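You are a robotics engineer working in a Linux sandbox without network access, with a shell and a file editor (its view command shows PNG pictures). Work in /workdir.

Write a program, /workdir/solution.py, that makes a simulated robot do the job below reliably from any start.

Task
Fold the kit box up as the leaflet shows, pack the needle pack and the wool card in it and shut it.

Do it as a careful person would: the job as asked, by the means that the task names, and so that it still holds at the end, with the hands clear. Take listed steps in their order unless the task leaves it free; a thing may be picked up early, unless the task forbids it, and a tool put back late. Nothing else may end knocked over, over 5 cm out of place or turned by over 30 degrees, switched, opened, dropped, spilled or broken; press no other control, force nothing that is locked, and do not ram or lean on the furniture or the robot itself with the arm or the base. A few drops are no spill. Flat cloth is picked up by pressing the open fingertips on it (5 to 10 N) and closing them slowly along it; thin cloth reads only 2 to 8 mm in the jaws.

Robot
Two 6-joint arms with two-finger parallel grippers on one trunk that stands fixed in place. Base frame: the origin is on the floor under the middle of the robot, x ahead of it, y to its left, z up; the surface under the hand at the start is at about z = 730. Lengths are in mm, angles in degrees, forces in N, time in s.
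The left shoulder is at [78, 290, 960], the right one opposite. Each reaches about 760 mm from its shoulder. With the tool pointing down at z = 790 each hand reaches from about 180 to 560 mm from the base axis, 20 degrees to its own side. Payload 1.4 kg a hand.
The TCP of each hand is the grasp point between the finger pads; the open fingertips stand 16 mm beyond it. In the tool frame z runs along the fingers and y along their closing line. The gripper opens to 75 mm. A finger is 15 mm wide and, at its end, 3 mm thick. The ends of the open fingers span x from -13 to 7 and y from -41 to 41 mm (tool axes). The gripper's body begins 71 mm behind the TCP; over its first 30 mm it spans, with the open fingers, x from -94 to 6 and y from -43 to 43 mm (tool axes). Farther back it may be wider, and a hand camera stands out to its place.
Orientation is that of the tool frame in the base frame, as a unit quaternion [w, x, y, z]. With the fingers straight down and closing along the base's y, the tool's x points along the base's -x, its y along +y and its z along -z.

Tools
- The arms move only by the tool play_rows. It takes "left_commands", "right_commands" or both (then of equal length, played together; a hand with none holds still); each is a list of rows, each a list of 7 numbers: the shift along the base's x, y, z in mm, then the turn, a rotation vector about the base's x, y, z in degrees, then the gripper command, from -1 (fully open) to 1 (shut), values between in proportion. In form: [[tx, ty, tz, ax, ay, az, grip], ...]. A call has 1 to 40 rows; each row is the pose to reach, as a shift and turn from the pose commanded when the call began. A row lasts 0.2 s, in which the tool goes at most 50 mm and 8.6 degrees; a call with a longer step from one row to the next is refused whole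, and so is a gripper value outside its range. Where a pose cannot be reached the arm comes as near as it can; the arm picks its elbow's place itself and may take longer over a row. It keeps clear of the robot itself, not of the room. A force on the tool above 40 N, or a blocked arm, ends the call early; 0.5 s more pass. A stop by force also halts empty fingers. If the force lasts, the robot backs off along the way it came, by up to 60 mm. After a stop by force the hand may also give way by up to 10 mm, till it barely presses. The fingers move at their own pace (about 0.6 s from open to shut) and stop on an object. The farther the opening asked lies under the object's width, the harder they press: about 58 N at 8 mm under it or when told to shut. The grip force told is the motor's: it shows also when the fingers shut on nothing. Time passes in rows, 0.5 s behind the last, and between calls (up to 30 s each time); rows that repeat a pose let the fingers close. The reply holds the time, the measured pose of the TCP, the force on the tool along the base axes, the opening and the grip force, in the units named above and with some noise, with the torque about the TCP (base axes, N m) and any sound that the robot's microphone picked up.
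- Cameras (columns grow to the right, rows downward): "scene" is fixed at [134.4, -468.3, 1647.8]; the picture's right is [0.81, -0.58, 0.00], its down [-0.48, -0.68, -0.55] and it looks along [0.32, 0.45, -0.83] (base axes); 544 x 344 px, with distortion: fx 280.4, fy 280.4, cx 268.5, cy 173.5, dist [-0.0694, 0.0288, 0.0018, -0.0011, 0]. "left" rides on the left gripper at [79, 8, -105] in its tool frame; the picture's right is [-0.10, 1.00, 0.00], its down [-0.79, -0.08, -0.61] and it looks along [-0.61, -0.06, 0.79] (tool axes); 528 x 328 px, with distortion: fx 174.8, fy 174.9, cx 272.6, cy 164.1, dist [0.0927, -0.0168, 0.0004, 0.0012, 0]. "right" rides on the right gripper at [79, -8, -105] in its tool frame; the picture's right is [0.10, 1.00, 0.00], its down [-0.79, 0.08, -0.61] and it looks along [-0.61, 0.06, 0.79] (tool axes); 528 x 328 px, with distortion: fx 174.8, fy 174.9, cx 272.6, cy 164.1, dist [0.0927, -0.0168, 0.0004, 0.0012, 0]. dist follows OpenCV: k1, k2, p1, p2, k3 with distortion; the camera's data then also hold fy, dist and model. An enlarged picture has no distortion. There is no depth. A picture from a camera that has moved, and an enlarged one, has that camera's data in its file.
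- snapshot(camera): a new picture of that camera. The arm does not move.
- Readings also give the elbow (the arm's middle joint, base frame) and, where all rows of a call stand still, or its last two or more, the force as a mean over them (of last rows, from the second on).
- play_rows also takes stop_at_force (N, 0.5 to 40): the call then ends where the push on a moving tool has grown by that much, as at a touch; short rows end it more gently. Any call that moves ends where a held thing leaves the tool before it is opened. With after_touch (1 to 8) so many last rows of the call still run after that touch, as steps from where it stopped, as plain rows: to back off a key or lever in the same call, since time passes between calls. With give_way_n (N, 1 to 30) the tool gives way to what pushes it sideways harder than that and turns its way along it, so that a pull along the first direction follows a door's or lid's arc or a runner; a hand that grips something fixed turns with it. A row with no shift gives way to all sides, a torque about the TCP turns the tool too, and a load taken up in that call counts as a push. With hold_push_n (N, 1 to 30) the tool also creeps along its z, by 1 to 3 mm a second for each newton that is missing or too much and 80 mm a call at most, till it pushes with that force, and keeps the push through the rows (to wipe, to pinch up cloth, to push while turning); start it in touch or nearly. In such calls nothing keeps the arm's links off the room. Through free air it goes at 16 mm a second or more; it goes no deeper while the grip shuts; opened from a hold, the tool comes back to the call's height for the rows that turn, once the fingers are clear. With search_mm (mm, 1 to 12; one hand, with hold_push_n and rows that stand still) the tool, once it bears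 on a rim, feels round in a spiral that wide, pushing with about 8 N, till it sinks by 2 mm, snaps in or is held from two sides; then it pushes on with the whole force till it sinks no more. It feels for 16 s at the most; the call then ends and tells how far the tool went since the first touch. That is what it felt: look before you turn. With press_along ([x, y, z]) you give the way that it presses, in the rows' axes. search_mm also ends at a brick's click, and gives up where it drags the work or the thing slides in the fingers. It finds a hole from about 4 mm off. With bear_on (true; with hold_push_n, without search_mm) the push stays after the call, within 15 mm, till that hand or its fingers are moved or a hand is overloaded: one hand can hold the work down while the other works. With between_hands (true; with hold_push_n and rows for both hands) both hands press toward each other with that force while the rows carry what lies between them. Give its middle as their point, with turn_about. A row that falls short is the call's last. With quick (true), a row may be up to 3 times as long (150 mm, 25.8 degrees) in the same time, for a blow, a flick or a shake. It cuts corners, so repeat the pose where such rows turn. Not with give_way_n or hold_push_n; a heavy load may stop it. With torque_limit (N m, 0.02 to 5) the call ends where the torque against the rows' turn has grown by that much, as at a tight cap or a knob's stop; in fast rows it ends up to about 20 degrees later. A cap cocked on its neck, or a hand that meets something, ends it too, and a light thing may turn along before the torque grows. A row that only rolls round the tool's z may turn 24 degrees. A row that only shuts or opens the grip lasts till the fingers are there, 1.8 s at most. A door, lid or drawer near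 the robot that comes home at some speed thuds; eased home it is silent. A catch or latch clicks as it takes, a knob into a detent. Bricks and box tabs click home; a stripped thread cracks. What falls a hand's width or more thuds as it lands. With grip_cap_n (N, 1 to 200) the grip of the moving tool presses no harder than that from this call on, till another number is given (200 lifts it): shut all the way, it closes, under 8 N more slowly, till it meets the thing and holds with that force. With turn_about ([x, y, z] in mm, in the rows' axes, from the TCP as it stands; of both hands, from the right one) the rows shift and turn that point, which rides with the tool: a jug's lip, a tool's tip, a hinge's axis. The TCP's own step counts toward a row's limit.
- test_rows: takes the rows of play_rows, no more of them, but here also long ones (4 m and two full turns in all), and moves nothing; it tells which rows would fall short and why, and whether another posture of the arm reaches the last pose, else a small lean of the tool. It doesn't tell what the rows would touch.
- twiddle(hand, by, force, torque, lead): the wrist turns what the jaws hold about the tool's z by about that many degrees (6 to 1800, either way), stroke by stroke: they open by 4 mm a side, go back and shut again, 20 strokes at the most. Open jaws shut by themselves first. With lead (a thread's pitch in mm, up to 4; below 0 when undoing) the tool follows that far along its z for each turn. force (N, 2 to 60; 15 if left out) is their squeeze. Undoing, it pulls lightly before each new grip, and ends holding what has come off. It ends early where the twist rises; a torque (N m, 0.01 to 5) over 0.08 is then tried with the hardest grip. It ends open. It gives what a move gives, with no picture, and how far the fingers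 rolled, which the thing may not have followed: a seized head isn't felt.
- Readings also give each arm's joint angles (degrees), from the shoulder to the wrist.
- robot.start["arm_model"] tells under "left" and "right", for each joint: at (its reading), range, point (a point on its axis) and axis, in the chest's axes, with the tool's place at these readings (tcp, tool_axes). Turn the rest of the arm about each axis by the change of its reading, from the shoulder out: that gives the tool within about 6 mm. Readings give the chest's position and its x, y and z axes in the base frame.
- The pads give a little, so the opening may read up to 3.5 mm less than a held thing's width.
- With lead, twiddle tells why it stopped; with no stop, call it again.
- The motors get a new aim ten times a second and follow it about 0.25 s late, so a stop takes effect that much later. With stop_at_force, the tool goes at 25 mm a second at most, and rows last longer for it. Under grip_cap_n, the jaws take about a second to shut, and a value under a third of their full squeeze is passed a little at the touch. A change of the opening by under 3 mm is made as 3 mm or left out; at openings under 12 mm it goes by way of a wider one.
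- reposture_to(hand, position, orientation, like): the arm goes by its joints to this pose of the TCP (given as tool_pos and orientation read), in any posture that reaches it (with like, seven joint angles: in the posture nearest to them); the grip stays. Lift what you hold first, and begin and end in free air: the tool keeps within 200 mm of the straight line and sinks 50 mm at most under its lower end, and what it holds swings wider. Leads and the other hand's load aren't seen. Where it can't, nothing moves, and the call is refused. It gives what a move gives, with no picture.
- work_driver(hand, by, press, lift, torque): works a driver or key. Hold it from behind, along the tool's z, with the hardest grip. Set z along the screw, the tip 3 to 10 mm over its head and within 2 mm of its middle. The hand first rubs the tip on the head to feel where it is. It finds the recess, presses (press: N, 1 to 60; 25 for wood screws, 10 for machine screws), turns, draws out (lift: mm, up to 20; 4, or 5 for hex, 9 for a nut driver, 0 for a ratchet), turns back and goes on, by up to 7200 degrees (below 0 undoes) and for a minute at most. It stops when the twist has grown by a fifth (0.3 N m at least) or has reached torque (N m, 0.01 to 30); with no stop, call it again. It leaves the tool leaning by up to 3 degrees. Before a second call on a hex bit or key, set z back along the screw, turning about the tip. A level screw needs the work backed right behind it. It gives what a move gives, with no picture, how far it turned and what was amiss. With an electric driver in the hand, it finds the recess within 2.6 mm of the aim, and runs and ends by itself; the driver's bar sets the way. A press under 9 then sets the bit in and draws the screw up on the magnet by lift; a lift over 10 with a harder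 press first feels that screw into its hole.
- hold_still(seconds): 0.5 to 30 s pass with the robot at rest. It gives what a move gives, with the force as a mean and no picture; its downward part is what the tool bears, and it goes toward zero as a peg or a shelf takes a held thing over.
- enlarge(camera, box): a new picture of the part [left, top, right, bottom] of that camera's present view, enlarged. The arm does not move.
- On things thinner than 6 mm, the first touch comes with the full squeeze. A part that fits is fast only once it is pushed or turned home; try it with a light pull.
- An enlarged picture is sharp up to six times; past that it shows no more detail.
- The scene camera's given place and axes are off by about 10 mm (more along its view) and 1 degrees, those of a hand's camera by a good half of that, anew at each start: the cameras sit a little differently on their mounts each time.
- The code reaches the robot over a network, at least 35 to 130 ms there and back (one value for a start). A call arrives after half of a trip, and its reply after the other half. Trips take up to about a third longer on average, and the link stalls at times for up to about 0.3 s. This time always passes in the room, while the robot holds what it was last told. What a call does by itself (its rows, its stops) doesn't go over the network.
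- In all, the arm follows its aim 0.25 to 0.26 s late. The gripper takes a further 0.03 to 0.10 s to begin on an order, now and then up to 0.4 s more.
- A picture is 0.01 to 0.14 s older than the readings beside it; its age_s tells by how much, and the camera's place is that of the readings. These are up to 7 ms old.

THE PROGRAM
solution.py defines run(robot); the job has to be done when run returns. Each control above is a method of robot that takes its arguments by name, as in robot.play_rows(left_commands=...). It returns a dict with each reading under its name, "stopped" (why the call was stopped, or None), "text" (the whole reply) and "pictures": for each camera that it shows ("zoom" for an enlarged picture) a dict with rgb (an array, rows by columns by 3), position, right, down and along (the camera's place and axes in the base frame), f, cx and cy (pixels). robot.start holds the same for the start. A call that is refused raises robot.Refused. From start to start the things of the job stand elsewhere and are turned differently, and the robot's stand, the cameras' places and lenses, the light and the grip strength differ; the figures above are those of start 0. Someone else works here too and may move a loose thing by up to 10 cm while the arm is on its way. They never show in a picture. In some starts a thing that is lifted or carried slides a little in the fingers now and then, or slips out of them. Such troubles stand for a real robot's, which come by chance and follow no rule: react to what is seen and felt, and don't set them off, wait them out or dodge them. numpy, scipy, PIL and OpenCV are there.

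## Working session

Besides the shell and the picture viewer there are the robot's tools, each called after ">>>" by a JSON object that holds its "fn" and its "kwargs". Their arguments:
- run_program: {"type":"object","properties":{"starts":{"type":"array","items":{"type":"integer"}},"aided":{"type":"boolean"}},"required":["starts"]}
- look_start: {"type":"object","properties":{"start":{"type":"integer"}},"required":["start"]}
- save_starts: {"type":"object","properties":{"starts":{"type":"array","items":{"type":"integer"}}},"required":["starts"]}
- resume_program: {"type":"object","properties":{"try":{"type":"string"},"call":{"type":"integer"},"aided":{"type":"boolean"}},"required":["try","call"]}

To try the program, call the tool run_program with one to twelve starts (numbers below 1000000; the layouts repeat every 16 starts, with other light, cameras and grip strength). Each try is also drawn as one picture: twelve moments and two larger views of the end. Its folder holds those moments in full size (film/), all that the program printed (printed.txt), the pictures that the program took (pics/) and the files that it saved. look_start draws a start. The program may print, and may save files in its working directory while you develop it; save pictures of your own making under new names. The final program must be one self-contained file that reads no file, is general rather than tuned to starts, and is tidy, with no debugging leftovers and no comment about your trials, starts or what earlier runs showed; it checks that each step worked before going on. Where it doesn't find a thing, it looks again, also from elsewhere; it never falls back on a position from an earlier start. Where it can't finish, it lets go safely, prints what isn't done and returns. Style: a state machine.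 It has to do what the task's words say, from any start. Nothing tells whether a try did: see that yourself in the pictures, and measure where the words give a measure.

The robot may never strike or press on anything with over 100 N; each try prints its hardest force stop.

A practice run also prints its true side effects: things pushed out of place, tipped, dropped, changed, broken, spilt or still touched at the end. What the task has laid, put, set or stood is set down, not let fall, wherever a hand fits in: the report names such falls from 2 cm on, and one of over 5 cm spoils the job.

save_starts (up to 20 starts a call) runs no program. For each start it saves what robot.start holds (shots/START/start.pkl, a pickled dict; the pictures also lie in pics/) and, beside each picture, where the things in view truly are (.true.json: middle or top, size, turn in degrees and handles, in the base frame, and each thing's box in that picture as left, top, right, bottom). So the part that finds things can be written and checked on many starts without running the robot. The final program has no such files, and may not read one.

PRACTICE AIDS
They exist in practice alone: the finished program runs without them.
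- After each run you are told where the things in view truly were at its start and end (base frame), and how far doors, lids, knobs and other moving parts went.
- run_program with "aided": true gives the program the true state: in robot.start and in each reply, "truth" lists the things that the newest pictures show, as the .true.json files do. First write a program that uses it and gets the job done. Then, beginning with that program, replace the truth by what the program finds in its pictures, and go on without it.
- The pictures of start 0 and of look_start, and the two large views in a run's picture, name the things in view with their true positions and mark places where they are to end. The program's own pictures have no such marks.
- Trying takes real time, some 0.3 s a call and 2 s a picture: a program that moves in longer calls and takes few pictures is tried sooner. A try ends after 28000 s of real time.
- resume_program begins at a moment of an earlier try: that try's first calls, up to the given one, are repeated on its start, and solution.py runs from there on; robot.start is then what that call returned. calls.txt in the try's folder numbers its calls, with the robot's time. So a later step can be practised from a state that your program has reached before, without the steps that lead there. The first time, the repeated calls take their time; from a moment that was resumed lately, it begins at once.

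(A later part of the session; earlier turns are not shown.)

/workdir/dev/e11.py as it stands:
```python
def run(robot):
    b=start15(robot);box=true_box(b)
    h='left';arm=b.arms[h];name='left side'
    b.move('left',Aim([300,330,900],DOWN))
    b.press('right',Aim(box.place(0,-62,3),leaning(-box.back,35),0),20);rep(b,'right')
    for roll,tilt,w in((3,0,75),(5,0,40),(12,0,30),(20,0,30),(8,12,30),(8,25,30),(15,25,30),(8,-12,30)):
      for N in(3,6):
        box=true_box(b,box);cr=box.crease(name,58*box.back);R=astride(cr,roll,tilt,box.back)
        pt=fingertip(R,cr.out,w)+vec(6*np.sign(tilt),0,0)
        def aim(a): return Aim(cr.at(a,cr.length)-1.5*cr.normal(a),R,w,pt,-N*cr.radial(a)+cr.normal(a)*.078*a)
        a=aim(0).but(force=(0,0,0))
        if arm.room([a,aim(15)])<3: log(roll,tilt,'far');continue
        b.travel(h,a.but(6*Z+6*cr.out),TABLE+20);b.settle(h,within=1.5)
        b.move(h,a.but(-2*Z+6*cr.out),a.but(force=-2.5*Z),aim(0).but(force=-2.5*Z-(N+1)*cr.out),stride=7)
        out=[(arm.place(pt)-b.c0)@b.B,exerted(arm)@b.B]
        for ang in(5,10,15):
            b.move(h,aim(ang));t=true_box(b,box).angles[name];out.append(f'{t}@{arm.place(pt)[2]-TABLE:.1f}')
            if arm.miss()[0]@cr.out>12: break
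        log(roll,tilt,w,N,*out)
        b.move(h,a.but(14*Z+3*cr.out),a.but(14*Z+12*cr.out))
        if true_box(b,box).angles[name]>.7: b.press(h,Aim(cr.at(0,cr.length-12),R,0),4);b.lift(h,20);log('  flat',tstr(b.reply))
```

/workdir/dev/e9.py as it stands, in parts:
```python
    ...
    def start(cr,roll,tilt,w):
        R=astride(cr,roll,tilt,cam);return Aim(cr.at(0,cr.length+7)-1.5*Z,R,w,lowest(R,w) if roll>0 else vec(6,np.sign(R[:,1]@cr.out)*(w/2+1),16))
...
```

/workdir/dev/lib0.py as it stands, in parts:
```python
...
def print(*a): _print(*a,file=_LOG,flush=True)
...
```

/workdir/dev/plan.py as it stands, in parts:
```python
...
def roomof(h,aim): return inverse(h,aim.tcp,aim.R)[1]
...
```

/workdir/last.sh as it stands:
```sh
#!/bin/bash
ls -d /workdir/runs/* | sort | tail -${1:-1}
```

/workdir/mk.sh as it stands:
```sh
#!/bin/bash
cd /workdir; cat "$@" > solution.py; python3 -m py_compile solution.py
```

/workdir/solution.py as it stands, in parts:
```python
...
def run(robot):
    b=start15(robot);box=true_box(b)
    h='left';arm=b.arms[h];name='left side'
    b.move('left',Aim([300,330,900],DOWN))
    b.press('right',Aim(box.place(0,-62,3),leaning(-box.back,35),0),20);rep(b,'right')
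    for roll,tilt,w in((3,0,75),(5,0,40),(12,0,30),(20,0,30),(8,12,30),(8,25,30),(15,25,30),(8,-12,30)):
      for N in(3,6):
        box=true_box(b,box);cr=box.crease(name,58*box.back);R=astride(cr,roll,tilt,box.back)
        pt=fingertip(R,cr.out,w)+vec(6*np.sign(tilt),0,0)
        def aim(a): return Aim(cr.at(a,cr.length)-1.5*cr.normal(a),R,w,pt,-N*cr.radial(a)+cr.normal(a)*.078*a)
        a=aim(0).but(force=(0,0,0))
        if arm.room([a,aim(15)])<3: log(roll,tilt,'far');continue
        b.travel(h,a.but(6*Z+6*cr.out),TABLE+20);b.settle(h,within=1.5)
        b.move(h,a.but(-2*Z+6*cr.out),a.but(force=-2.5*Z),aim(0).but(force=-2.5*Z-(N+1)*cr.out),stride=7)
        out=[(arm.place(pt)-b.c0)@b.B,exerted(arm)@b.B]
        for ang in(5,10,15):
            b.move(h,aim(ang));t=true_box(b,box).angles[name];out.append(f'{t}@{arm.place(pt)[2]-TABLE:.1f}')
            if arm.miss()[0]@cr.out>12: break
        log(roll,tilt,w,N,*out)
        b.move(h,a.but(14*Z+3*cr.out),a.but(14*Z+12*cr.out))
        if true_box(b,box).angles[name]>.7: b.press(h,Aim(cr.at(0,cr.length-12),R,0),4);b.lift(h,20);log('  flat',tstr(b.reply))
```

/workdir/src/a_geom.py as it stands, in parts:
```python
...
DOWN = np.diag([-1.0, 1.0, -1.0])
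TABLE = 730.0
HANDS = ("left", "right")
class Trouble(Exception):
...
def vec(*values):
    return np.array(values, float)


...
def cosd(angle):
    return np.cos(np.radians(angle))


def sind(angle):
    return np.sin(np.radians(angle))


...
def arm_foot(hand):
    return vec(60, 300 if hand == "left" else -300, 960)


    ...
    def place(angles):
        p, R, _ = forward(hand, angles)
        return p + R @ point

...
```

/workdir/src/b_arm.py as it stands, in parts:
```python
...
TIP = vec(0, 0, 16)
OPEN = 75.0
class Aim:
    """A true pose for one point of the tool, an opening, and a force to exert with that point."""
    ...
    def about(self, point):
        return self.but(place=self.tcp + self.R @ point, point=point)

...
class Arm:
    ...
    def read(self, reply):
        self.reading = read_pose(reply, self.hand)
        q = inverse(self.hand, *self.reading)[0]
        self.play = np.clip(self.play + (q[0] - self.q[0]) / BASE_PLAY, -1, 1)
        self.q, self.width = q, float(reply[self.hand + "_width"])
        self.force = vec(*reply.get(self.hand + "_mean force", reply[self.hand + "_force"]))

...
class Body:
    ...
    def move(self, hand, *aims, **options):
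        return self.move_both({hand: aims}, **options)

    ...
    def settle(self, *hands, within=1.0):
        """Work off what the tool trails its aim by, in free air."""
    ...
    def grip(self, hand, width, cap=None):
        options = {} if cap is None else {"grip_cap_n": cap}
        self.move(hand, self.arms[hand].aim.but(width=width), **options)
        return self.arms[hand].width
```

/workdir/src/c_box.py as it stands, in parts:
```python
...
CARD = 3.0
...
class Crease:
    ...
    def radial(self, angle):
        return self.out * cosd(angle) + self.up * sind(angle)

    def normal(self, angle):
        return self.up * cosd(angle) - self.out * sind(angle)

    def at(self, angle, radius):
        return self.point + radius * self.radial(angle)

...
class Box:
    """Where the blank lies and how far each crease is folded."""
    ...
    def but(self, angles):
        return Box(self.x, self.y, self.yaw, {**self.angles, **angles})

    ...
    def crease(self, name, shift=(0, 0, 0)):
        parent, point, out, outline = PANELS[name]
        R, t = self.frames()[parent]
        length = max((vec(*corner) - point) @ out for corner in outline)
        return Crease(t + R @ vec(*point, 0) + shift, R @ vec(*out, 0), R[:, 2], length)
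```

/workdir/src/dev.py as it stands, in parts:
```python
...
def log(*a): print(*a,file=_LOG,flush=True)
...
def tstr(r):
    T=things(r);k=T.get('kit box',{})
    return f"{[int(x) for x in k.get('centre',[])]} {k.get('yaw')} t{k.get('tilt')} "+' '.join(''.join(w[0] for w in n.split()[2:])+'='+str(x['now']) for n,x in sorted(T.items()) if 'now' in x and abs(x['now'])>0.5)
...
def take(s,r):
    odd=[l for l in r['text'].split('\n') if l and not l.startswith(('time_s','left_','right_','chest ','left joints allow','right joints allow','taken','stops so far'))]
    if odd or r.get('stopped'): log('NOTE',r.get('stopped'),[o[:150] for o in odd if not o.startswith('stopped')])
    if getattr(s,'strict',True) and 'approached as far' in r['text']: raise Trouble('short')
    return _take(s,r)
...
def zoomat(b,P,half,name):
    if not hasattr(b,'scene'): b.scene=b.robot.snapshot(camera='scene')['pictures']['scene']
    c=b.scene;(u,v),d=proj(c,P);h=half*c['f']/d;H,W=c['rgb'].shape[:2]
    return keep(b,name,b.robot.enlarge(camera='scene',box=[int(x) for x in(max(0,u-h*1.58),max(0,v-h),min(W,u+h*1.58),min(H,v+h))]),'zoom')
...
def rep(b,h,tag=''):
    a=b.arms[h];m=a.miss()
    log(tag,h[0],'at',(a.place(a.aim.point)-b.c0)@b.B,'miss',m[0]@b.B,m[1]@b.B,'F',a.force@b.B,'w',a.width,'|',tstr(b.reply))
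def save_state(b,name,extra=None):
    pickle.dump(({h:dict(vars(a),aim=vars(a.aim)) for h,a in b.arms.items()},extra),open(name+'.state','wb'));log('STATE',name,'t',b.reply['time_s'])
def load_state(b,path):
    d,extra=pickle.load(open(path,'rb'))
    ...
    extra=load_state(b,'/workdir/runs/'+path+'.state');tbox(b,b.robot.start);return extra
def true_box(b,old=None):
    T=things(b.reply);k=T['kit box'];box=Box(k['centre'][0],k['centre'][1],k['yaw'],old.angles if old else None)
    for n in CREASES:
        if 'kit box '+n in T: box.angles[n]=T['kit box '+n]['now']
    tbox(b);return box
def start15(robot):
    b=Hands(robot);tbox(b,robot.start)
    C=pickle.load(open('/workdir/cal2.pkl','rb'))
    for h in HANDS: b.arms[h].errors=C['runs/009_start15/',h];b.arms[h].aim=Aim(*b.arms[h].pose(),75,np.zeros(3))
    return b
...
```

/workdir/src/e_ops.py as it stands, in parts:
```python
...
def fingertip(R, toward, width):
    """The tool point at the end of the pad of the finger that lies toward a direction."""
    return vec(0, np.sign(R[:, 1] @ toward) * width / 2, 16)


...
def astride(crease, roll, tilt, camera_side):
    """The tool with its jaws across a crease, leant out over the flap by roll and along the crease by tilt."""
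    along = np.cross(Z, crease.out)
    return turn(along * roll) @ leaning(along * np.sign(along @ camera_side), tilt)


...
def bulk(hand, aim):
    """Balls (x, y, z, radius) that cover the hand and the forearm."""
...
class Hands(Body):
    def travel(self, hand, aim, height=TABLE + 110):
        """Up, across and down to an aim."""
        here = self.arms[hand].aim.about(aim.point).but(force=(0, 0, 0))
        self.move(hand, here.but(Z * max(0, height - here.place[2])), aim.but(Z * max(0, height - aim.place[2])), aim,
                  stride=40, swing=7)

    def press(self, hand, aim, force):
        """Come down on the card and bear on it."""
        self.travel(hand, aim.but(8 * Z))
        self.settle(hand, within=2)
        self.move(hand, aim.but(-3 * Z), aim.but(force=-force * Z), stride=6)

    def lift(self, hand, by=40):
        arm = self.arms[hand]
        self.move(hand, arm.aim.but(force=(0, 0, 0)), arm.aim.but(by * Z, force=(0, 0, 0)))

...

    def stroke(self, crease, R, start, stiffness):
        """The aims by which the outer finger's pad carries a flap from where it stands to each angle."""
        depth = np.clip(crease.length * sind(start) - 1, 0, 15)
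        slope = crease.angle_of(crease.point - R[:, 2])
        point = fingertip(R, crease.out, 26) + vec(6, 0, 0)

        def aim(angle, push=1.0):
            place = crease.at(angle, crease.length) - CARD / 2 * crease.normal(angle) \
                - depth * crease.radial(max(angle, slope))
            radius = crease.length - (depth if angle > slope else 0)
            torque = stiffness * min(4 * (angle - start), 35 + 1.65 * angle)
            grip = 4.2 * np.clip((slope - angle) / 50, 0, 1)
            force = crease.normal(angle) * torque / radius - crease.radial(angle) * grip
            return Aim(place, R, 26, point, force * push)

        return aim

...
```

>>> {"fn": "run_program", "kwargs": {"starts": [15], "aided": true}}

```text
start 15: the program ran to its end; ended at 147 s after 134 calls; force stops 0; side effects: kit box is still touched; picture: runs/026_start15/film.png
truly, at the start (base frame, mm): kit box middle [443.0, 50.0, 731.0], turned -23.0 degrees; needle pack middle [490.0, -221.0, 740.0], turned -45.0 degrees; kit box inside top [443.0, 52.0, 733.0], turned -23.0 degrees; wool card middle [515.0, 435.0, 739.0], turned -1.0 degrees; kit box left back ear middle [379.0, 187.0, 731.0], turned to 0.0 degrees (shut 90.0, open 0.0); kit box left lid wing middle [427.0, 276.0, 731.0], turned to 0.0 degrees (shut 90.0, open 0.0); kit box back wall middle [482.0, 144.0, 731.0], turned to -0.0 degrees (shut 90.0, open 0.0); kit box left side middle [339.0, 93.0, 731.0], turned to -0.0 degrees (shut 90.0, open 0.0); kit box lid middle [520.0, 234.0, 731.0], turned to 0.0 degrees (shut 90.0, open 0.0); kit box left front ear middle [300.0, -1.0, 731.0], turned to -0.0 degrees (shut 90.0, open 0.0); kit box inner wall middle [381.0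, -97.0, 731.0], turned to -0.0 degrees (shut 90.0, open 0.0); kit box wall top middle [392.0, -71.0, 731.0], turned to -0.0 degrees (shut 90.0, open 0.0); kit box front wall middle [403.0, -44.0, 731.0], turned to -0.0 degrees (shut 90.0, open 0.0); kit box lid flap middle [556.0, 319.0, 731.0], turned to 0.0 degrees (shut 90.0, open 0.0); kit box right back ear middle [585.0, 100.0, 731.0], turned to 0.0 degrees (shut 90.0, open 0.0); kit box right lid wing middle [615.0, 197.0, 731.0], turned to 0.0 degrees (shut 90.0, open 0.0)
truly, at the end (base frame, mm): kit box middle [458.0, 44.0, 732.0], turned -31.0 degrees; needle pack middle [490.0, -221.0, 740.0], turned -45.0 degrees; kit box inside top [459.0, 45.0, 733.0], turned -31.0 degrees; wool card middle [515.0, 435.0, 739.0], turned -1.0 degrees; kit box front wall middle [405.0, -44.0, 732.0], turned to 0.9 degrees (shut 90.0, open 0.0); kit box wall top middle [390.0, -69.0, 732.0], turned to -0.0 degrees (shut 90.0, open 0.0); kit box left back ear middle [414.0, 189.0, 732.0], turned to 0.1 degrees (shut 90.0, open 0.0); kit box left side middle [361.0, 101.0, 732.0], turned to 0.7 degrees (shut 90.0, open 0.0); kit box inner wall middle [376.0, -93.0, 733.0], turned to -0.0 degrees (shut 90.0, open 0.0); kit box right front ear middle [501.0, -102.0, 732.0], turned to 1.0 degrees (shut 90.0, open 0.0); kit box left front ear middle [309.0, 13.0, 732.0], turned to 0.4 degrees (shut 90.0, open 0.0); kit box right side middle [554.0, -14.0, 732.0], turned to 0.2 degrees (shut 90.0, open 0.0); kit box back wall middle [510.0, 131.0, 732.0], turned to -0.1 degrees (shut 90.0, open 0.0); kit box left lid wing middle [475.0, 270.0, 732.0], turned to 0.0 degrees (shut 90.0, open 0.0); kit box lid middle [560.0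, 215.0, 731.0], turned to 0.1 degrees (shut 90.0, open 0.0); kit box right back ear middle [606.0, 74.0, 732.0], turned to 0.0 degrees (shut 90.0, open 0.0)
truly, parts that move: kit box left back ear turns from 90 (shut) to 0 (open) degrees: 0 at the start, 0 to 0.1 on the way, 0.1 at the end; kit box left lid wing turns from 90 (shut) to 0 (open) degrees: 0 at the start, 0 to 0 on the way, 0 at the end; kit box back wall turns from 90 (shut) to 0 (open) degrees: -0 at the start, -1.1 to -0 on the way, -0.1 at the end; kit box left side turns from 90 (shut) to 0 (open) degrees: -0 at the start, -0 to 9.6 on the way, 0.7 at the end; kit box lid turns from 90 (shut) to 0 (open) degrees: 0 at the start, -0.2 to 0.2 on the way, 0.1 at the end; kit box left front ear turns from 90 (shut) to 0 (open) degrees: -0 at the start, -0 to 0.4 on the way, 0.4 at the end; kit box inner wall turns from 90 (shut) to 0 (open) degrees: -0 at the start, -0 to -0 on the way, -0 at the end; kit box wall top turns from 90 (shut) to 0 (open) degrees: -0 at the start, -0 to -0 on the way, -0 at the end
```

```bash
cd /workdir && cut -c1-200 $(./last.sh)/log.txt | head -60
```

```text
 r at [ -2.2 -68.4  -0.8] miss [2.2 6.4 3.8] [ 1.2 -1.   0.3] F [-1.  -0.2 20.9] w 0.0 | [443, 51, 731] -23.0 t0 
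3 0 75 3 [-134.6   58.5   -2. ] [ 3.4 -0.2 -1.3] 1.7@0.7 5.0@4.8 0.7@17.9
3 0 75 6 [-131.    61.9    1.1] [ 6.4 -0.9 -1.3] 4.3@4.5 0.0@12.3
5 0 40 3 [-134.5   58.8   -1.4] [ 3.  -0.6 -0.6] 1.0@6.7 1.0@16.9
  flat [447, 49, 731] -25.0 t0 
5 0 40 6 [-82.8  49.2  12.6] [ 1.8 -0.5  0.4] 0.0@25.5
12 0 30 3 [-110.7   55.3    6.7] [ 0.5 -0.5 -0.1] 0.0@13.4
12 0 30 6 [-81.8  50.2  18.7] [ 0.2 -0.6  1. ] 0.0@30.6
20 0 30 3 [-111.    54.7   11.4] [ 1.  -0.6 -0.8] 0.0@18.7
20 0 30 6 [-84.9  48.3  23.2] [ 0.5 -0.5  0.2] 0.0@33.6
8 12 30 3 [-135.1   56.7   -0.7] [ 3.4 -0.3 -0.4] 1.0@8.6
  flat [449, 48, 731] -26.0 t0 
8 12 30 6 [-128.2   59.3    1.1] [ 5.6 -0.8 -0.3] 0.0@29.0
8 25 30 3 [-134.7   60.5   -1.2] [ 3.6 -0.2 -1.4] 4.2@4.0 0.6@17.8
8 25 30 6 [-131.5   61.4   -0.5] [ 6.6 -0.8 -1.4] 3.2@3.1 7.2@7.2 9.6@10.9
15 25 30 3 [-134.8   56.2    0.1] [ 3.5  0.5 -0.7] 2.9@4.0 1.1@23.4
  flat [456, 44, 731] -30.0 t0 fw=1.0 rfe=1.0
15 25 30 6 [-81.9  64.1  19.2] [-0.5  0.3  2.5] 0.0@30.7
8 -12 30 3 [-110.6   53.2    6.1] [ 1.3 -0.8 -0.9] 0.1@14.8
8 -12 30 6 [-133.1   58.5    1.1] [ 6.6 -0.6 -1.5] 4.2@6.1 0.7@31.8
```

```bash
cd /workdir && cat > dev/e13.py <<'E'
def run(robot):
    b=start15(robot);box=true_box(b)
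    h='right';arm=b.arms[h];name='left side'
    b.move('left',Aim([300,400,900],DOWN))
    for e,press,cap,tilt in((6,14,6,0),(6,14,10,0),(6,24,10,0),(6,24,16,0),(6,24,4,0),(18,24,10,0),(18,14,6,0),(6,24,10,20),(6,14,6,20),(18,24,10,20),(6,24,10,-12),(2,24,10,0)):
        box=true_box(b,box);cr=box.crease(name);inw=-cr.out;cam=-box.back
        w0=min(75,cr.length+e+9);R=astride(cr,np.degrees(3/w0),tilt,cam);cx=vec(6*np.sign(tilt),0,0)
        inner=Aim(cr.point+(e+2)*inw+1.5*Z,R,w0,fingertip(R,inw,w0)+cx)
        b.travel(h,inner.but(6*Z),TABLE+25);b.settle(h,within=1.2)
        w1=cr.length+e-2
        b.move(h,inner.but(-3*Z),inner.but(force=-2*Z),stride=6)
        b.move(h,arm.aim.about(TIP+cx).but(width=w1+2,force=-2*Z),grip_cap_n=cap);wa=arm.width
        piv=arm.aim.about(fingertip(R,inw,w1)+cx).but(force=-press*Z)
        b.move(h,piv.about(TIP+cx));b.grip(h,0,cap=cap);wb=arm.width;p=(arm.place(piv.point)-b.c0)@b.B
        b.move(h,piv.but(R=astride(cr,-12,tilt,cam),width=0))
        out=[f'{true_box(b,box).angles[name]}/{arm.width}']
        for s in(1,2,4):
            if arm.width<wb-10: break
            b.take(robot.hold_still(seconds=s));out.append(f'{true_box(b,box).angles[name]}/{arm.width}')
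        log(e,press,cap,tilt,'w',wa,wb,'inner',p,*out)
        b.move(h,arm.aim.but(6*Z,force=(0,0,0),width=75),arm.aim.but(25*Z,force=(0,0,0),width=75))
        box=true_box(b,box);cr=box.crease(name)
        if box.angles[name]>.7: b.press(h,Aim(cr.at(0,cr.length-12),R,0),5);b.lift(h,20)
        log('    ',tstr(b.reply))
E
./mk.sh src/a_geom.py src/b_arm.py src/c_box.py src/e_ops.py src/dev.py dev/e13.py
```

```text
(no output)
```

>>> {"fn": "run_program", "kwargs": {"starts": [15], "aided": true}}

```text
start 15: the program crashed; ended at 15 s after 7 calls; force stops 0; side effects: kit box is still touched; kit box left side is still touched; picture: runs/027_start15/film.png
truly, at the start (base frame, mm): kit box middle [443.0, 50.0, 731.0], turned -23.0 degrees; needle pack middle [490.0, -221.0, 740.0], turned -45.0 degrees; kit box inside top [443.0, 52.0, 733.0], turned -23.0 degrees; wool card middle [515.0, 435.0, 739.0], turned -1.0 degrees; kit box left back ear middle [379.0, 187.0, 731.0], turned to 0.0 degrees (shut 90.0, open 0.0); kit box left lid wing middle [427.0, 276.0, 731.0], turned to 0.0 degrees (shut 90.0, open 0.0); kit box back wall middle [482.0, 144.0, 731.0], turned to -0.0 degrees (shut 90.0, open 0.0); kit box left side middle [339.0, 93.0, 731.0], turned to -0.0 degrees (shut 90.0, open 0.0); kit box lid middle [520.0, 234.0, 731.0], turned to 0.0 degrees (shut 90.0, open 0.0); kit box left front ear middle [300.0, -1.0, 731.0], turned to -0.0 degrees (shut 90.0, open 0.0); kit box inner wall middle [381.0, -97.0, 731.0], turned to -0.0 degrees (shut 90.0, open 0.0); kit box wall top middle [392.0, -71.0, 731.0], turned to -0.0 degrees (shut 90.0, open 0.0); kit box front wall middle [403.0, -44.0, 731.0], turned to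 -0.0 degrees (shut 90.0, open 0.0); kit box lid flap middle [556.0, 319.0, 731.0], turned to 0.0 degrees (shut 90.0, open 0.0); kit box right back ear middle [585.0, 100.0, 731.0], turned to 0.0 degrees (shut 90.0, open 0.0); kit box right lid wing middle [615.0, 197.0, 731.0], turned to 0.0 degrees (shut 90.0, open 0.0)
truly, at the end (base frame, mm): kit box middle [442.0, 50.0, 731.0], turned -23.0 degrees; needle pack middle [490.0, -221.0, 740.0], turned -45.0 degrees; kit box inside top [443.0, 52.0, 733.0], turned -23.0 degrees; wool card middle [515.0, 435.0, 739.0], turned -1.0 degrees; kit box left side middle [339.0, 94.0, 732.0], turned to 0.1 degrees (shut 90.0, open 0.0); kit box left back ear middle [379.0, 187.0, 732.0], turned to 0.0 degrees (shut 90.0, open 0.0); kit box left front ear middle [299.0, -1.0, 732.0], turned to 0.0 degrees (shut 90.0, open 0.0); kit box front wall middle [403.0, -44.0, 732.0], turned to 0.1 degrees (shut 90.0, open 0.0); kit box back wall middle [482.0, 144.0, 732.0], turned to 0.0 degrees (shut 90.0, open 0.0); kit box wall top middle [391.0, -71.0, 732.0], turned to -0.0 degrees (shut 90.0, open 0.0); kit box inner wall middle [380.0, -97.0, 732.0], turned to -0.0 degrees (shut 90.0, open 0.0); kit box left lid wing middle [427.0, 276.0, 732.0], turned to 0.1 degrees (shut 90.0, open 0.0); kit box right side middle [546.0, 7.0, 732.0], turned to -0.0 degrees (shut 90.0, open 0.0); kit box lid middle [520.0, 234.0, 732.0], turned to -0.0 degrees (shut 90.0, open 0.0); kit box right back ear middle [585.0, 101.0, 732.0], turned to 0.0 degrees (shut 90.0, open 0.0); kit box right front ear middle [506.0, -88.0, 732.0], turned to -0.0 degrees (shut 90.0, open 0.0)
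truly, parts that move: kit box left back ear turns from 90 (shut) to 0 (open) degrees: 0 at the start, 0 to 0 on the way, 0 at the end; kit box left lid wing turns from 90 (shut) to 0 (open) degrees: 0 at the start, 0 to 0.1 on the way, 0.1 at the end; kit box back wall turns from 90 (shut) to 0 (open) degrees: -0 at the start, -0 to -0 on the way, 0 at the end; kit box left side turns from 90 (shut) to 0 (open) degrees: -0 at the start, -0 to 0.1 on the way, 0.1 at the end; kit box lid turns from 90 (shut) to 0 (open) degrees: 0 at the start, 0 to 0 on the way, -0 at the end; kit box left front ear turns from 90 (shut) to 0 (open) degrees: -0 at the start, -0 to -0 on the way, 0 at the end; kit box inner wall turns from 90 (shut) to 0 (open) degrees: -0 at the start, -0 to -0 on the way, -0 at the end; kit box wall top turns from 90 (shut) to 0 (open) degrees: -0 at the start, -0 to -0 on the way, -0 at the end
Traceback (most recent call last):
  File "solution.py", line 604, in run
    b.move(h,piv.but(R=astride(cr,-12,tilt,cam),width=0))
    ~~~~~~^^^^^^^^^^^^^^^^^^^^^^^^^^^^^^^^^^^^^^^^^^^^^^^
  File "solution.py", line 259, in move
    return self.move_both({hand: aims}, **options)
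           ~~~~~~~~~~~~~~^^^^^^^^^^^^^^^^^^^^^^^^^
  File "solution.py", line 266, in move_both
    raise Trouble(f"the {hand} hand cannot reach a pose that it needs")
<run_path>.Trouble: the right hand cannot reach a pose that it needs
```

```bash
cd /workdir && cut -c1-200 $(./last.sh)/log.txt | head -60
```

```text
(no output)
```

```bash
cd /workdir && cat > mock.py <<'E'
"""dry run of solution.py on an ideal arm: catches typos, reach and arm-arm problems. usage: mock.py start | mock.py run/state"""
import sys,pickle,json,glob,os,copy,runpy,numpy as np
from scipy.spatial.transform import Rotation as Ro
os.makedirs('/tmp/mk',exist_ok=True);os.chdir('/tmp/mk')
G=runpy.run_path('/workdir/solution.py')
class Robot:
    class Refused(Exception): pass
    def __init__(s,a):
        if a.isdigit():
            s.start=pickle.load(open(f'/workdir/shots/{a}/start.pkl','rb'))
            T={}
            for f in glob.glob(f'/workdir/shots/{a}/pics/*.true.json'):
                t=json.load(open(f));T.update({x['name']:x for x in(t['things'] if isinstance(t,dict) else t)})
            s.start['truth']=list(T.values())
        else: s.start=pickle.load(open(f'/workdir/runs/{a}.reply','rb'))
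        s.r=dict(s.start);s.r['text']='';s.r['stopped']=None;s.n=0;s.seen=set()
        s.pics=s.start.get('pictures') or pickle.load(open('/workdir/shots/15/start.pkl','rb'))['pictures']
    def play_rows(s,left_commands=None,right_commands=None,**k):
        s.n+=1;P={h:G['read_pose'](s.r,h) for h in G['HANDS']};C={'left':left_commands,'right':right_commands};Q=dict(P)
        for i in range(len(left_commands or right_commands)):
            for h,c in C.items():
                if c: Q[h]=(P[h][0]+c[i][:3],G['turn'](c[i][3:6])@P[h][1]);s.r[h+'_width']=(1-c[i][6])*37.5
            B={h:G['bulk'](h,G['Aim'](*Q[h],s.r[h+'_width'],np.zeros(3))) for h in Q}
            g=G['gap'](B['left'],B['right']);line=[f.lineno for f in __import__('traceback').extract_stack() if f.name=='run'][-1]
            if g<0 and (line,'g') not in s.seen: print('call',s.n,'line',line,'arms gap',round(g));s.seen.add((line,'g'))
            for h in Q:
                c=B[h][15:17];d=np.hypot(np.maximum(c[:,0]-140,0),np.maximum(np.maximum(890-c[:,2],c[:,2]-930),0)).min()
                if d<85 and (line,h) not in s.seen: print('call',s.n,'line',line,h,'near body',round(d));s.seen.add((line,h))
                if (B[h][2:6,2]-B[h][2:6,3]*.6).min()<725 and (line,h,'t') not in s.seen: print('call',s.n,'line',line,h,'low');s.seen.add((line,h,'t'))
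        for h in Q:
            x,y,z,w=Ro.from_matrix(Q[h][1]).as_quat();s.r[h+'_tool_pos']=list(Q[h][0]);s.r[h+'_orientation']=[w,x,y,z]
        return dict(s.r)
    def hold_still(s,**k): return dict(s.r)
    def snapshot(s,camera): return dict(s.r,pictures=s.pics)
    def enlarge(s,camera,box): return dict(s.r,pictures={'zoom':s.pics[camera]})
r=Robot(sys.argv[1]);G['run'](r);print('mock ok',r.n,'calls')
E
python3 - <<'E'
s=open('/workdir/src/dev.py').read()
s=s.replace("def save_state(b,name,extra=None):\n","def save_state(b,name,extra=None):\n    pickle.dump(dict(b.reply),open(name+'.reply','wb'))\n")
open('/workdir/src/dev.py','w').write(s)
s=open('/workdir/dev/e13.py').read()
s=s.replace("h='right'","h='left'").replace("    b.move('left',Aim([300,400,900],DOWN))\n","").replace("cam=-box.back","cam=box.back")
open('/workdir/dev/e13.py','w').write(s)
E
cat > go.sh <<'E'
#!/bin/bash
cd /workdir; ./mk.sh src/a_geom.py src/b_arm.py src/c_box.py src/e_ops.py src/dev.py $1 && python3 mock.py ${2:-15} 2>&1 | tail -${3:-12}
E
chmod +x go.sh; ./go.sh dev/e13.py
```

```text
call 1 line 598 arms gap -5
call 6 line 600 arms gap -4
call 7 line 601 arms gap -4
call 8 line 603 arms gap -1
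call 11 line 610 arms gap -5
call 65 line 604 left low
call 118 line 603 left low
call 121 line 610 left low
mock ok 132 calls
```

```bash
cd /workdir && sed -i "s/^    h='left';arm=b.arms\[h\];name='left side'/&;b.move('right',Aim([300,-400,900],DOWN))/" dev/e13.py && ./go.sh dev/e13.py
```

```text
call 66 line 604 left low
call 119 line 603 left low
call 122 line 610 left low
mock ok 133 calls
```

>>> {"fn": "run_program", "kwargs": {"starts": [15], "aided": true}}

```text
start 15: the program ran to its end; ended at 333 s after 198 calls; force stops 0; side effects: none; picture: runs/028_start15/film.png
truly, at the start (base frame, mm): kit box middle [443.0, 50.0, 731.0], turned -23.0 degrees; needle pack middle [490.0, -221.0, 740.0], turned -45.0 degrees; kit box inside top [443.0, 52.0, 733.0], turned -23.0 degrees; wool card middle [515.0, 435.0, 739.0], turned -1.0 degrees; kit box left back ear middle [379.0, 187.0, 731.0], turned to 0.0 degrees (shut 90.0, open 0.0); kit box left lid wing middle [427.0, 276.0, 731.0], turned to 0.0 degrees (shut 90.0, open 0.0); kit box back wall middle [482.0, 144.0, 731.0], turned to -0.0 degrees (shut 90.0, open 0.0); kit box left side middle [339.0, 93.0, 731.0], turned to -0.0 degrees (shut 90.0, open 0.0); kit box lid middle [520.0, 234.0, 731.0], turned to 0.0 degrees (shut 90.0, open 0.0); kit box left front ear middle [300.0, -1.0, 731.0], turned to -0.0 degrees (shut 90.0, open 0.0); kit box inner wall middle [381.0, -97.0, 731.0], turned to -0.0 degrees (shut 90.0, open 0.0); kit box wall top middle [392.0, -71.0, 731.0], turned to -0.0 degrees (shut 90.0, open 0.0); kit box front wall middle [403.0, -44.0, 731.0], turned to -0.0 degrees (shut 90.0, open 0.0); kit box lid flap middle [556.0, 319.0, 731.0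], turned to 0.0 degrees (shut 90.0, open 0.0); kit box right back ear middle [585.0, 100.0, 731.0], turned to 0.0 degrees (shut 90.0, open 0.0); kit box right lid wing middle [615.0, 197.0, 731.0], turned to 0.0 degrees (shut 90.0, open 0.0)
truly, at the end (base frame, mm): kit box middle [413.0, 50.0, 731.0], turned -30.0 degrees; needle pack middle [490.0, -221.0, 740.0], turned -45.0 degrees; kit box inside top [414.0, 51.0, 733.0], turned -30.0 degrees; wool card middle [515.0, 435.0, 739.0], turned -1.0 degrees; kit box left side middle [316.0, 106.0, 735.0], turned to 7.3 degrees (shut 90.0, open 0.0); kit box left back ear middle [367.0, 194.0, 735.0], turned to 0.2 degrees (shut 90.0, open 0.0); kit box left front ear middle [265.0, 17.0, 735.0], turned to 0.2 degrees (shut 90.0, open 0.0); kit box front wall middle [362.0, -39.0, 732.0], turned to 0.4 degrees (shut 90.0, open 0.0); kit box back wall middle [464.0, 138.0, 732.0], turned to 0.0 degrees (shut 90.0, open 0.0); kit box wall top middle [348.0, -64.0, 732.0], turned to -0.0 degrees (shut 90.0, open 0.0); kit box inner wall middle [334.0, -89.0, 732.0], turned to -0.0 degrees (shut 90.0, open 0.0); kit box left lid wing middle [426.0, 276.0, 732.0], turned to 0.7 degrees (shut 90.0, open 0.0); kit box lid middle [513.0, 223.0, 732.0], turned to -0.0 degrees (shut 90.0, open 0.0); kit box right side middle [511.0, -6.0, 732.0], turned to 0.1 degrees (shut 90.0, open 0.0); kit box right back ear middle [561.0, 82.0, 732.0], turned to 0.3 degrees (shut 90.0, open 0.0); kit box right front ear middle [459.0, -95.0, 732.0], turned to 0.1 degrees (shut 90.0, open 0.0)
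truly, parts that move: kit box left back ear turns from 90 (shut) to 0 (open) degrees: 0 at the start, 0 to 0.2 on the way, 0.2 at the end; kit box left lid wing turns from 90 (shut) to 0 (open) degrees: 0 at the start, 0 to 0.7 on the way, 0.7 at the end; kit box back wall turns from 90 (shut) to 0 (open) degrees: -0 at the start, -0 to 1.2 on the way, 0 at the end; kit box left side turns from 90 (shut) to 0 (open) degrees: -0 at the start, -0 to 22.8 on the way, 7.3 at the end; kit box lid turns from 90 (shut) to 0 (open) degrees: 0 at the start, -0.1 to 0 on the way, -0 at the end; kit box left front ear turns from 90 (shut) to 0 (open) degrees: -0 at the start, -0 to 0.3 on the way, 0.2 at the end; kit box inner wall turns from 90 (shut) to 0 (open) degrees: -0 at the start, -0 to -0 on the way, -0 at the end; kit box wall top turns from 90 (shut) to 0 (open) degrees: -0 at the start, -0 to -0 on the way, -0 at the end
```

```bash
cd /workdir && cut -c1-200 $(./last.sh)/log.txt | head -60
```

```text
6 14 6 0 w 57.1 53.1 inner [-88.5  -2.6  -1.7] 0.1/50.5 0.1/23.4
     [434, 52, 732] -24.0 t0 
6 14 10 0 w 58.7 47.9 inner [-88.2  -1.7  -1.6] 13.9/47.9 0.1/20.8
     [430, 52, 731] -24.0 t0 
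6 24 10 0 w 57.1 52.5 inner [-90.9  -1.7  -4.1] 15.5/52.1 0.5/28.4
     [427, 52, 732] -24.0 t0 
6 24 16 0 w 56.8 51.8 inner [-90.5  -1.1  -4.1] 16.2/51.2 16.2/51.2 16.3/51.2 16.3/51.2
     [426, 53, 731] -24.0 t0 ls=2.8
6 24 4 0 w 55.8 48.2 inner [-89.2  -3.   -3.2] 16.9/47.9 16.9/47.9 17.0/47.9 17.0/47.9
     [423, 52, 731] -24.0 t0 ls=3.5
18 24 10 0 w 68.3 29.7 inner [-83.7  -6.2  -3.6] 0.6/12.9
     [423, 50, 731] -27.0 t0 ls=3.6
18 14 6 0 w 67.7 60.4 inner [-77.3   0.4  -1.7] 19.6/59.4 18.9/59.4 18.5/59.4 5.4/39.9
     [419, 50, 731] -28.0 t0 ls=4.7
6 24 10 20 w 57.4 44.6 inner [-95.5  -0.6  -3.8] 1.9/30.0
     [414, 50, 731] -29.0 t0 ls=4.7
6 14 6 20 w 56.1 48.5 inner [-90.3  -0.8  -1.2] 19.2/48.5 19.1/48.2 19.1/48.2 19.0/48.2
     [414, 50, 731] -29.0 t0 llw=0.6 ls=5.2
18 24 10 20 w 68.6 58.7 inner [-79.7  -0.   -3.8] 22.2/57.8 22.2/57.8 22.2/57.8 22.2/57.8
     [417, 48, 732] -29.0 t0 llw=0.6 ls=7.1
6 24 10 -12 w 56.8 51.8 inner [-89.8  -2.2  -4.7] 22.7/49.2 22.7/49.2 22.7/49.2 22.8/49.2
     [415, 49, 732] -30.0 t0 llw=0.7 ls=7.3
2 24 10 0 w 53.1 45.5 inner [-95.8  -2.4  -3.9] 16.0/45.5 16.1/45.5 16.1/45.5 16.1/45.5
     [413, 50, 731] -30.0 t0 llw=0.7 ls=7.3
```

```bash
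cd /workdir && cat > t7.py <<'E'
exec(open('/workdir/dev/plan.py').read());exec(open('/workdir/src/e_ops.py').read())
def body(h,aim):
    c=bulk(h,aim)[15:17];return np.hypot(np.maximum(c[:,0]-140,0),np.maximum(np.maximum(890-c[:,2],c[:,2]-930),0)).min()-90
def ok(h,a): return min(roomof(h,a),body(h,a))
def span(h,box,name,tilt,sh,back):
    cr=box.crease(name);e=np.cross(Z,cr.out);e*=np.sign(e@(arm_foot(h)-cr.point))*back;cr.point=cr.point+sh*e
    def f(r,k): return ok(h,Aim(cr.at(0,k),astride(cr,r,tilt,e),50))>4
    if not f(3,25): return '   -  '
    i=max([0]+[r for r in range(5,60,5) if all(f(-x,20) for x in range(0,r+1,5))]);o=max([0]+[r for r in range(5,50,5) if all(f(x,40) for x in range(0,r+1,5))])
    return f'{i:2d}/{o:2d} '
L=[(518,38,3),(404,8,31.8),(402,-105,17.4),(504,-41,-38.7),(415,18,20.5),(406,194,-5.9),(375,128,-2.7),(437,-26,-3.3),(512,70,6.5),(368,71,35.2),(463,-15,-11.5),(416,-19,19.4),(426,23,11.1),(437,-40,-6.7),(452,-86,-26.7),(443,50,-22.8)]
for i,l in enumerate(L): print(i,l,*[h[0]+' '+''.join(span(h,Box(*l),'left side',t,45,1) for t in(0,10,20)) for h in HANDS])
for name in('right side','left side'):
  print(name,'left hand, tilt 0|15; x=330,380 y=-50,50,150')
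  for yaw in(0,10,20,30,40): print(yaw,' || '.join(' | '.join(''.join(span('left',Box(x,y,yaw),name,t,45,1) for y in(-50,50,150)) for t in(0,15)) for x in(330,380)))
E
python3 t7.py
```

```text
0 (518, 38, 3) l 20/45 25/40 30/35  r 10/45 20/45 25/40 
1 (404, 8, 31.8) l 55/20 55/15 55/10  r 30/20 30/20 30/25 
2 (402, -105, 17.4) l 25/15 45/10 55/ 5  r 40/15 45/15 45/15 
3 (504, -41, -38.7) l 15/45 15/45 10/40  r 35/45 55/45 55/45 
4 (415, 18, 20.5) l 45/20 55/15 55/10  r 30/20 30/20 35/20 
5 (406, 194, -5.9) l 50/10 50/10 50/15  r    -   5/10 25/10 
6 (375, 128, -2.7) l 50/ 0 50/ 0 55/ 5  r 25/ 0 35/ 0 50/ 0 
7 (437, -26, -3.3) l 30/20 35/20 40/20  r 35/20 40/20 45/15 
8 (512, 70, 6.5) l 25/45 30/40 35/35  r  5/45 15/40 20/40 
9 (368, 71, 35.2) l 55/10 55/ 0    -   r 30/10 30/15 30/20 
10 (463, -15, -11.5) l 25/30 30/30 30/25  r 30/30 40/25 45/25 
11 (416, -19, 19.4) l 40/20 55/15 55/10  r 35/20 35/20 35/20 
12 (426, 23, 11.1) l 40/20 45/15 55/15  r 30/20 35/20 35/20 
13 (437, -40, -6.7) l 25/20 30/20 35/20  r 35/25 45/20 50/15 
14 (452, -86, -26.7) l 15/30 20/30 20/35  r 45/40 55/30 55/20 
15 (443, 50, -22.8) l 30/25 30/25 30/30  r 30/30 45/25 55/20 
right side left hand, tilt 0|15; x=330,380 y=-50,50,150
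0 55/ 0 55/15 55/20  | 55/10 55/20 50/25  ||    -  55/ 5 55/10  | 55/ 0 55/10 55/15 
10 55/ 5 55/20 55/25  | 55/20 55/25 45/30  ||    -  55/ 5 55/15  | 55/ 5 55/15 55/20 
20 55/10 55/25 55/25  | 55/30 50/35 45/35  ||    -  55/10 55/20  | 55/15 55/25 55/25 
30 55/25 55/30 55/30  | 55/45 55/45 45/40  || 55/ 5 55/20 55/20  | 55/25 55/35 55/30 
40 55/40 55/40 55/40  | 55/45 55/45 45/45  || 55/20 55/30 55/30  | 55/45 55/45 55/40 
left side left hand, tilt 0|15; x=330,380 y=-50,50,150
0    -     -     -   |    -     -     -   || 35/ 5 45/ 5 50/ 5  | 45/ 5 50/ 5 55/ 5 
10    -     -     -   |    -     -     -   || 40/ 5 50/ 5 55/ 5  | 55/ 0 55/ 0 55/ 0 
20    -     -     -   |    -     -     -   || 45/ 5 55/ 5 55/ 5  | 55/ 0 55/ 0 55/ 0 
30    -     -     -   |    -     -     -   || 55/10 55/10 55/10  | 55/ 0 55/ 0 55/ 0 
40 55/ 0 55/ 0 55/ 0  |    -     -     -   || 55/20 55/20 55/20  | 55/ 5 55/ 5 55/ 5 
```

```bash
cd /workdir && python3 - <<'E'
s=open('src/e_ops.py').read()
s=s[:s.index("    def stroke(")]
s+='''    def prise(self, hand, crease, side, tilt, start, roll, wait=1):
        """Pinch a low flap between its edge and its crease, and roll it up. True if it came along."""
        arm = self.arms[hand]
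        inward, corner = -crease.out, vec(6 * np.sign(tilt), 0, 0)
        span = crease.length * cosd(start) + 6
        R = astride(crease, 3, tilt, side)
        inner = Aim(crease.point + 8 * inward + CARD / 2 * Z, R, span + 10, fingertip(R, inward, span + 10) + corner)
        self.travel(hand, inner.but(6 * Z), TABLE + 25 + crease.length * sind(start))
        self.settle(hand, within=1.2)
        self.move(hand, inner.but(-3 * Z), inner.but(force=-2 * Z), stride=6)
        self.move(hand, arm.aim.about(TIP + corner).but(width=span, force=-2 * Z), grip_cap_n=16)
        pivot = arm.aim.about(fingertip(R, inward, span - 4) + corner).but(force=-24 * Z)
        self.move(hand, pivot.about(TIP + corner))
        before = self.grip(hand, 0)
        self.move(hand, pivot.but(R=astride(crease, -roll, tilt, side), width=0))
        self.take(self.robot.hold_still(seconds=wait))
        rep(self, hand, f'rolled from {before}')
        held = arm.width > before - 10
        self.move(hand, arm.aim.but(force=-3 * Z), arm.aim.but(6 * Z, force=(0, 0, 0), width=OPEN))
        self.move(hand, inner.but(45 * Z, width=OPEN))
        return held

    def along_flap(self, crease, side, tilt, angle, depth, width=0, force=(0, 0, 0)):
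        return Aim(crease.at(angle, crease.length - depth), astride(crease, 90 - angle, tilt, side), width,
                   TIP + vec(6 * np.sign(tilt), 0, 0), force)

    def seize(self, hand, crease, side, tilt, start, slope):
        """Take a flap by its faces, which turns it to the slope of the fingers. Gives how deep it is held."""
        edge = crease.at(start, crease.length) - CARD / 2 * crease.normal(start)
        depth = min(28, (edge[2] - TABLE - 2) / sind(slope))
        held = self.along_flap(crease, side, tilt, slope, depth)
        across = crease.normal(slope)
        half = min(depth * np.tan(np.radians(slope - start)), 50) / 2
        first = held.but(place=edge - depth * crease.radial(slope) + half * across, width=2 * abs(half) + 18)
        self.travel(hand, first.but((depth + 8) * crease.radial(slope)), edge[2] + 15)
        self.settle(hand, within=2)
        self.move(hand, first, stride=12)
        self.settle(hand, within=1.2)
        self.grip(hand, 0, cap=20)
        rep(self, hand, 'closed')
        self.move(hand, held, stride=10)
        self.grip(hand, 0, cap=200)
        rep(self, hand, 'seized')
        return depth

    def twist(self, hand, crease, side, tilt, depth, start, end, force=2):
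        angles = np.linspace(start, end, int(abs(end - start) / 6) + 2)[1:]
        self.move(hand, *[self.along_flap(crease, side, tilt, angle, depth, force=-force * Z) for angle in angles])
        rep(self, hand, f'twisted {end}')

    def let_go(self, hand, width=30, by=45):
        arm = self.arms[hand]
        self.move(hand, arm.aim.but(force=(0, 0, 0), width=width))
        self.move(hand, arm.aim.but(-by * arm.aim.R[:, 2]))
        log('  free', tstr(self.reply))
'''
open('src/e_ops.py','w').write(s)
E
cat > dev/e14.py <<'E'
def up(b,box,h,name,sh,side,tilt,rolls,slope):
    for r in rolls:
        for k in range(3):
            box=true_box(b,box);ok=b.prise(h,box.crease(name,sh),side,tilt,max(0,box.angles[name]),r);log(ok,tstr(b.reply))
            if ok: break
    box=true_box(b,box);cr=box.crease(name,sh)
    return box,cr,b.seize(h,cr,side,tilt,box.angles[name],slope)
def run(robot):
    b=start15(robot);box=true_box(b);h='left';b.move('right',Aim([300,-400,900],DOWN))
    name='left side'
    box,cr,d=up(b,box,h,name,30*box.back,box.back,0,(25,28),70)
    b.twist(h,cr,box.back,0,d,70,100);b.twist(h,cr,box.back,0,d,100,70);b.let_go(h)
    box=true_box(b,box);cr=box.crease(name,30*box.back);d=b.seize(h,cr,box.back,10,box.angles[name],90)
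    box=Box(400,70,28,box.angles);cr=box.crease(name,30*box.back)
    b.move(h,b.along_flap(cr,box.back,10,90,d),stride=15,swing=4);rep(b,h,'slid')
    b.twist(h,cr,box.back,10,d,90,140)
    for s in(5,15): b.take(robot.hold_still(seconds=s));rep(b,h,'held')
    b.twist(h,cr,box.back,10,d,140,90)
    box=Box(360,70,30,box.angles);cr=box.crease(name,30*box.back)
    b.move(h,b.along_flap(cr,box.back,10,85,d),stride=15,swing=4);b.let_go(h);save_state(b,'near')
    name='right side'
    box=true_box(b,box)
    box,cr,d=up(b,box,h,name,30*box.back,box.back,0,(25,45),75)
    b.twist(h,cr,box.back,0,d,75,110);b.twist(h,cr,box.back,0,d,110,80);b.let_go(h)
    box=true_box(b,box);cr=box.crease(name,30*box.back);d=b.seize(h,cr,box.back,0,box.angles[name],90)
    b.twist(h,cr,box.back,0,d,90,142)
    for s in(20,): b.take(robot.hold_still(seconds=s));rep(b,h,'held')
    b.twist(h,cr,box.back,0,d,142,85);b.let_go(h);save_state(b,'sides')
    zoomat(b,box.place(0,50),250,'z0')
E
./go.sh dev/e14.py
```

```text
    return self.move_both({hand: aims}, **options)
           ~~~~~~~~~~~~~~^^^^^^^^^^^^^^^^^^^^^^^^^
  File "/workdir/solution.py", line 263, in move_both
    paths = {hand: self.arms[hand].path(way, stride, swing) for hand, way in aims.items()}
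                   ~~~~~~~~~~~~~~~~~~~~^^^^^^^^^^^^^^^^^^^^
  File "/workdir/solution.py", line 218, in path
    steps += steps[-1].steps_to(aim, stride, swing)
             ~~~~~~~~~~~~~~~~~~^^^^^^^^^^^^^^^^^^^^
  File "/workdir/solution.py", line 170, in steps_to
    start.force + (goal.force - start.force) * t) for t in np.arange(1, count + 1) / count]
                                                           ~~~~~~~~~^^^^^^^^^^^^^^
numpy._core._exceptions._ArrayMemoryError: Unable to allocate 2.90 PiB for an array with shape (408280983829885,) and data type int64
```

```bash
cd /workdir && python3 - <<'E'
s=open('src/dev.py').read()
s=s.replace("def true_box(b,old=None):\n","MOCK=os.getcwd()=='/tmp/mk'\ndef true_box(b,old=None):\n    if MOCK and old: return old\n")
open('src/dev.py','w').write(s)
s=open('dev/e14.py').read()
s=s.replace("            if ok: break\n","            if ok or MOCK: break\n        box.angles[name]=(box.angles[name]+r)*.4\n")
s=s.replace("    box=true_box(b,box);cr=box.crease(name,30*box.back);d=","    box.angles[name]=55;box=true_box(b,box);cr=box.crease(name,30*box.back);d=")
open('dev/e14.py','w').write(s)
E
./go.sh dev/e14.py
```

```text
call 11 line 621 left low
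call 69 line 633 left low
mock ok 119 calls
```

>>> {"fn": "run_program", "kwargs": {"starts": [15], "aided": true}}

```text
start 15: the program ran to its end; ended at 206 s after 100 calls; force stops 0; side effects: none; picture: runs/029_start15/film.png
truly, at the start (base frame, mm): kit box middle [443.0, 50.0, 731.0], turned -23.0 degrees; needle pack middle [490.0, -221.0, 740.0], turned -45.0 degrees; kit box inside top [443.0, 52.0, 733.0], turned -23.0 degrees; wool card middle [515.0, 435.0, 739.0], turned -1.0 degrees; kit box left back ear middle [379.0, 187.0, 731.0], turned to 0.0 degrees (shut 90.0, open 0.0); kit box left lid wing middle [427.0, 276.0, 731.0], turned to 0.0 degrees (shut 90.0, open 0.0); kit box back wall middle [482.0, 144.0, 731.0], turned to -0.0 degrees (shut 90.0, open 0.0); kit box left side middle [339.0, 93.0, 731.0], turned to -0.0 degrees (shut 90.0, open 0.0); kit box lid middle [520.0, 234.0, 731.0], turned to 0.0 degrees (shut 90.0, open 0.0); kit box left front ear middle [300.0, -1.0, 731.0], turned to -0.0 degrees (shut 90.0, open 0.0); kit box inner wall middle [381.0, -97.0, 731.0], turned to -0.0 degrees (shut 90.0, open 0.0); kit box wall top middle [392.0, -71.0, 731.0], turned to -0.0 degrees (shut 90.0, open 0.0); kit box front wall middle [403.0, -44.0, 731.0], turned to -0.0 degrees (shut 90.0, open 0.0); kit box lid flap middle [556.0, 319.0, 731.0], turned to 0.0 degrees (shut 90.0, open 0.0); kit box right back ear middle [585.0, 100.0, 731.0], turned to 0.0 degrees (shut 90.0, open 0.0); kit box right lid wing middle [615.0, 197.0, 731.0], turned to 0.0 degrees (shut 90.0, open 0.0)
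truly, at the end (base frame, mm): kit box middle [347.0, 66.0, 732.0], turned 30.0 degrees; needle pack middle [490.0, -221.0, 740.0], turned -45.0 degrees; kit box inside top [346.0, 67.0, 733.0], turned 30.0 degrees; wool card middle [515.0, 435.0, 739.0], turned -1.0 degrees; kit box right side middle [425.0, 111.0, 757.0], turned to 82.1 degrees (shut 90.0, open 0.0); kit box right back ear middle [374.0, 199.0, 757.0], turned to -0.9 degrees (shut 90.0, open 0.0); kit box right front ear middle [476.0, 23.0, 757.0], turned to -0.9 degrees (shut 90.0, open 0.0); kit box back wall middle [295.0, 155.0, 732.0], turned to -0.1 degrees (shut 90.0, open 0.0); kit box front wall middle [398.0, -23.0, 732.0], turned to -0.0 degrees (shut 90.0, open 0.0); kit box right lid wing middle [333.0, 292.0, 732.0], turned to 0.9 degrees (shut 90.0, open 0.0); kit box left side middle [268.0, 21.0, 757.0], turned to 80.3 degrees (shut 90.0, open 0.0); kit box wall top middle [412.0, -48.0, 732.0], turned to 0.0 degrees (shut 90.0, open 0.0); kit box left back ear middle [217.0, 108.0, 757.0], turned to -1.1 degrees (shut 90.0, open 0.0); kit box lid middle [247.0, 238.0, 731.0], turned to 0.1 degrees (shut 90.0, open 0.0); kit box inner wall middle [427.0, -72.0, 732.0], turned to 0.0 degrees (shut 90.0, open 0.0); kit box left front ear middle [319.0, -68.0, 757.0], turned to -1.1 degrees (shut 90.0, open 0.0)
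truly, parts that move: kit box left back ear turns from 90 (shut) to 0 (open) degrees: 0 at the start, -2.5 to 0.1 on the way, -1.1 at the end; kit box left lid wing turns from 90 (shut) to 0 (open) degrees: 0 at the start, 0 to 0 on the way, 0 at the end; kit box back wall turns from 90 (shut) to 0 (open) degrees: -0 at the start, -1.6 to 0.4 on the way, -0.1 at the end; kit box left side turns from 90 (shut) to 0 (open) degrees: -0 at the start, -0 to 136.3 on the way, 80.3 at the end; kit box lid turns from 90 (shut) to 0 (open) degrees: 0 at the start, -0.5 to 0.1 on the way, 0.1 at the end; kit box left front ear turns from 90 (shut) to 0 (open) degrees: -0 at the start, -2.4 to -0 on the way, -1.1 at the end; kit box inner wall turns from 90 (shut) to 0 (open) degrees: -0 at the start, -0 to -0 on the way, 0 at the end; kit box wall top turns from 90 (shut) to 0 (open) degrees: -0 at the start, -0.1 to -0 on the way, 0 at the end
```

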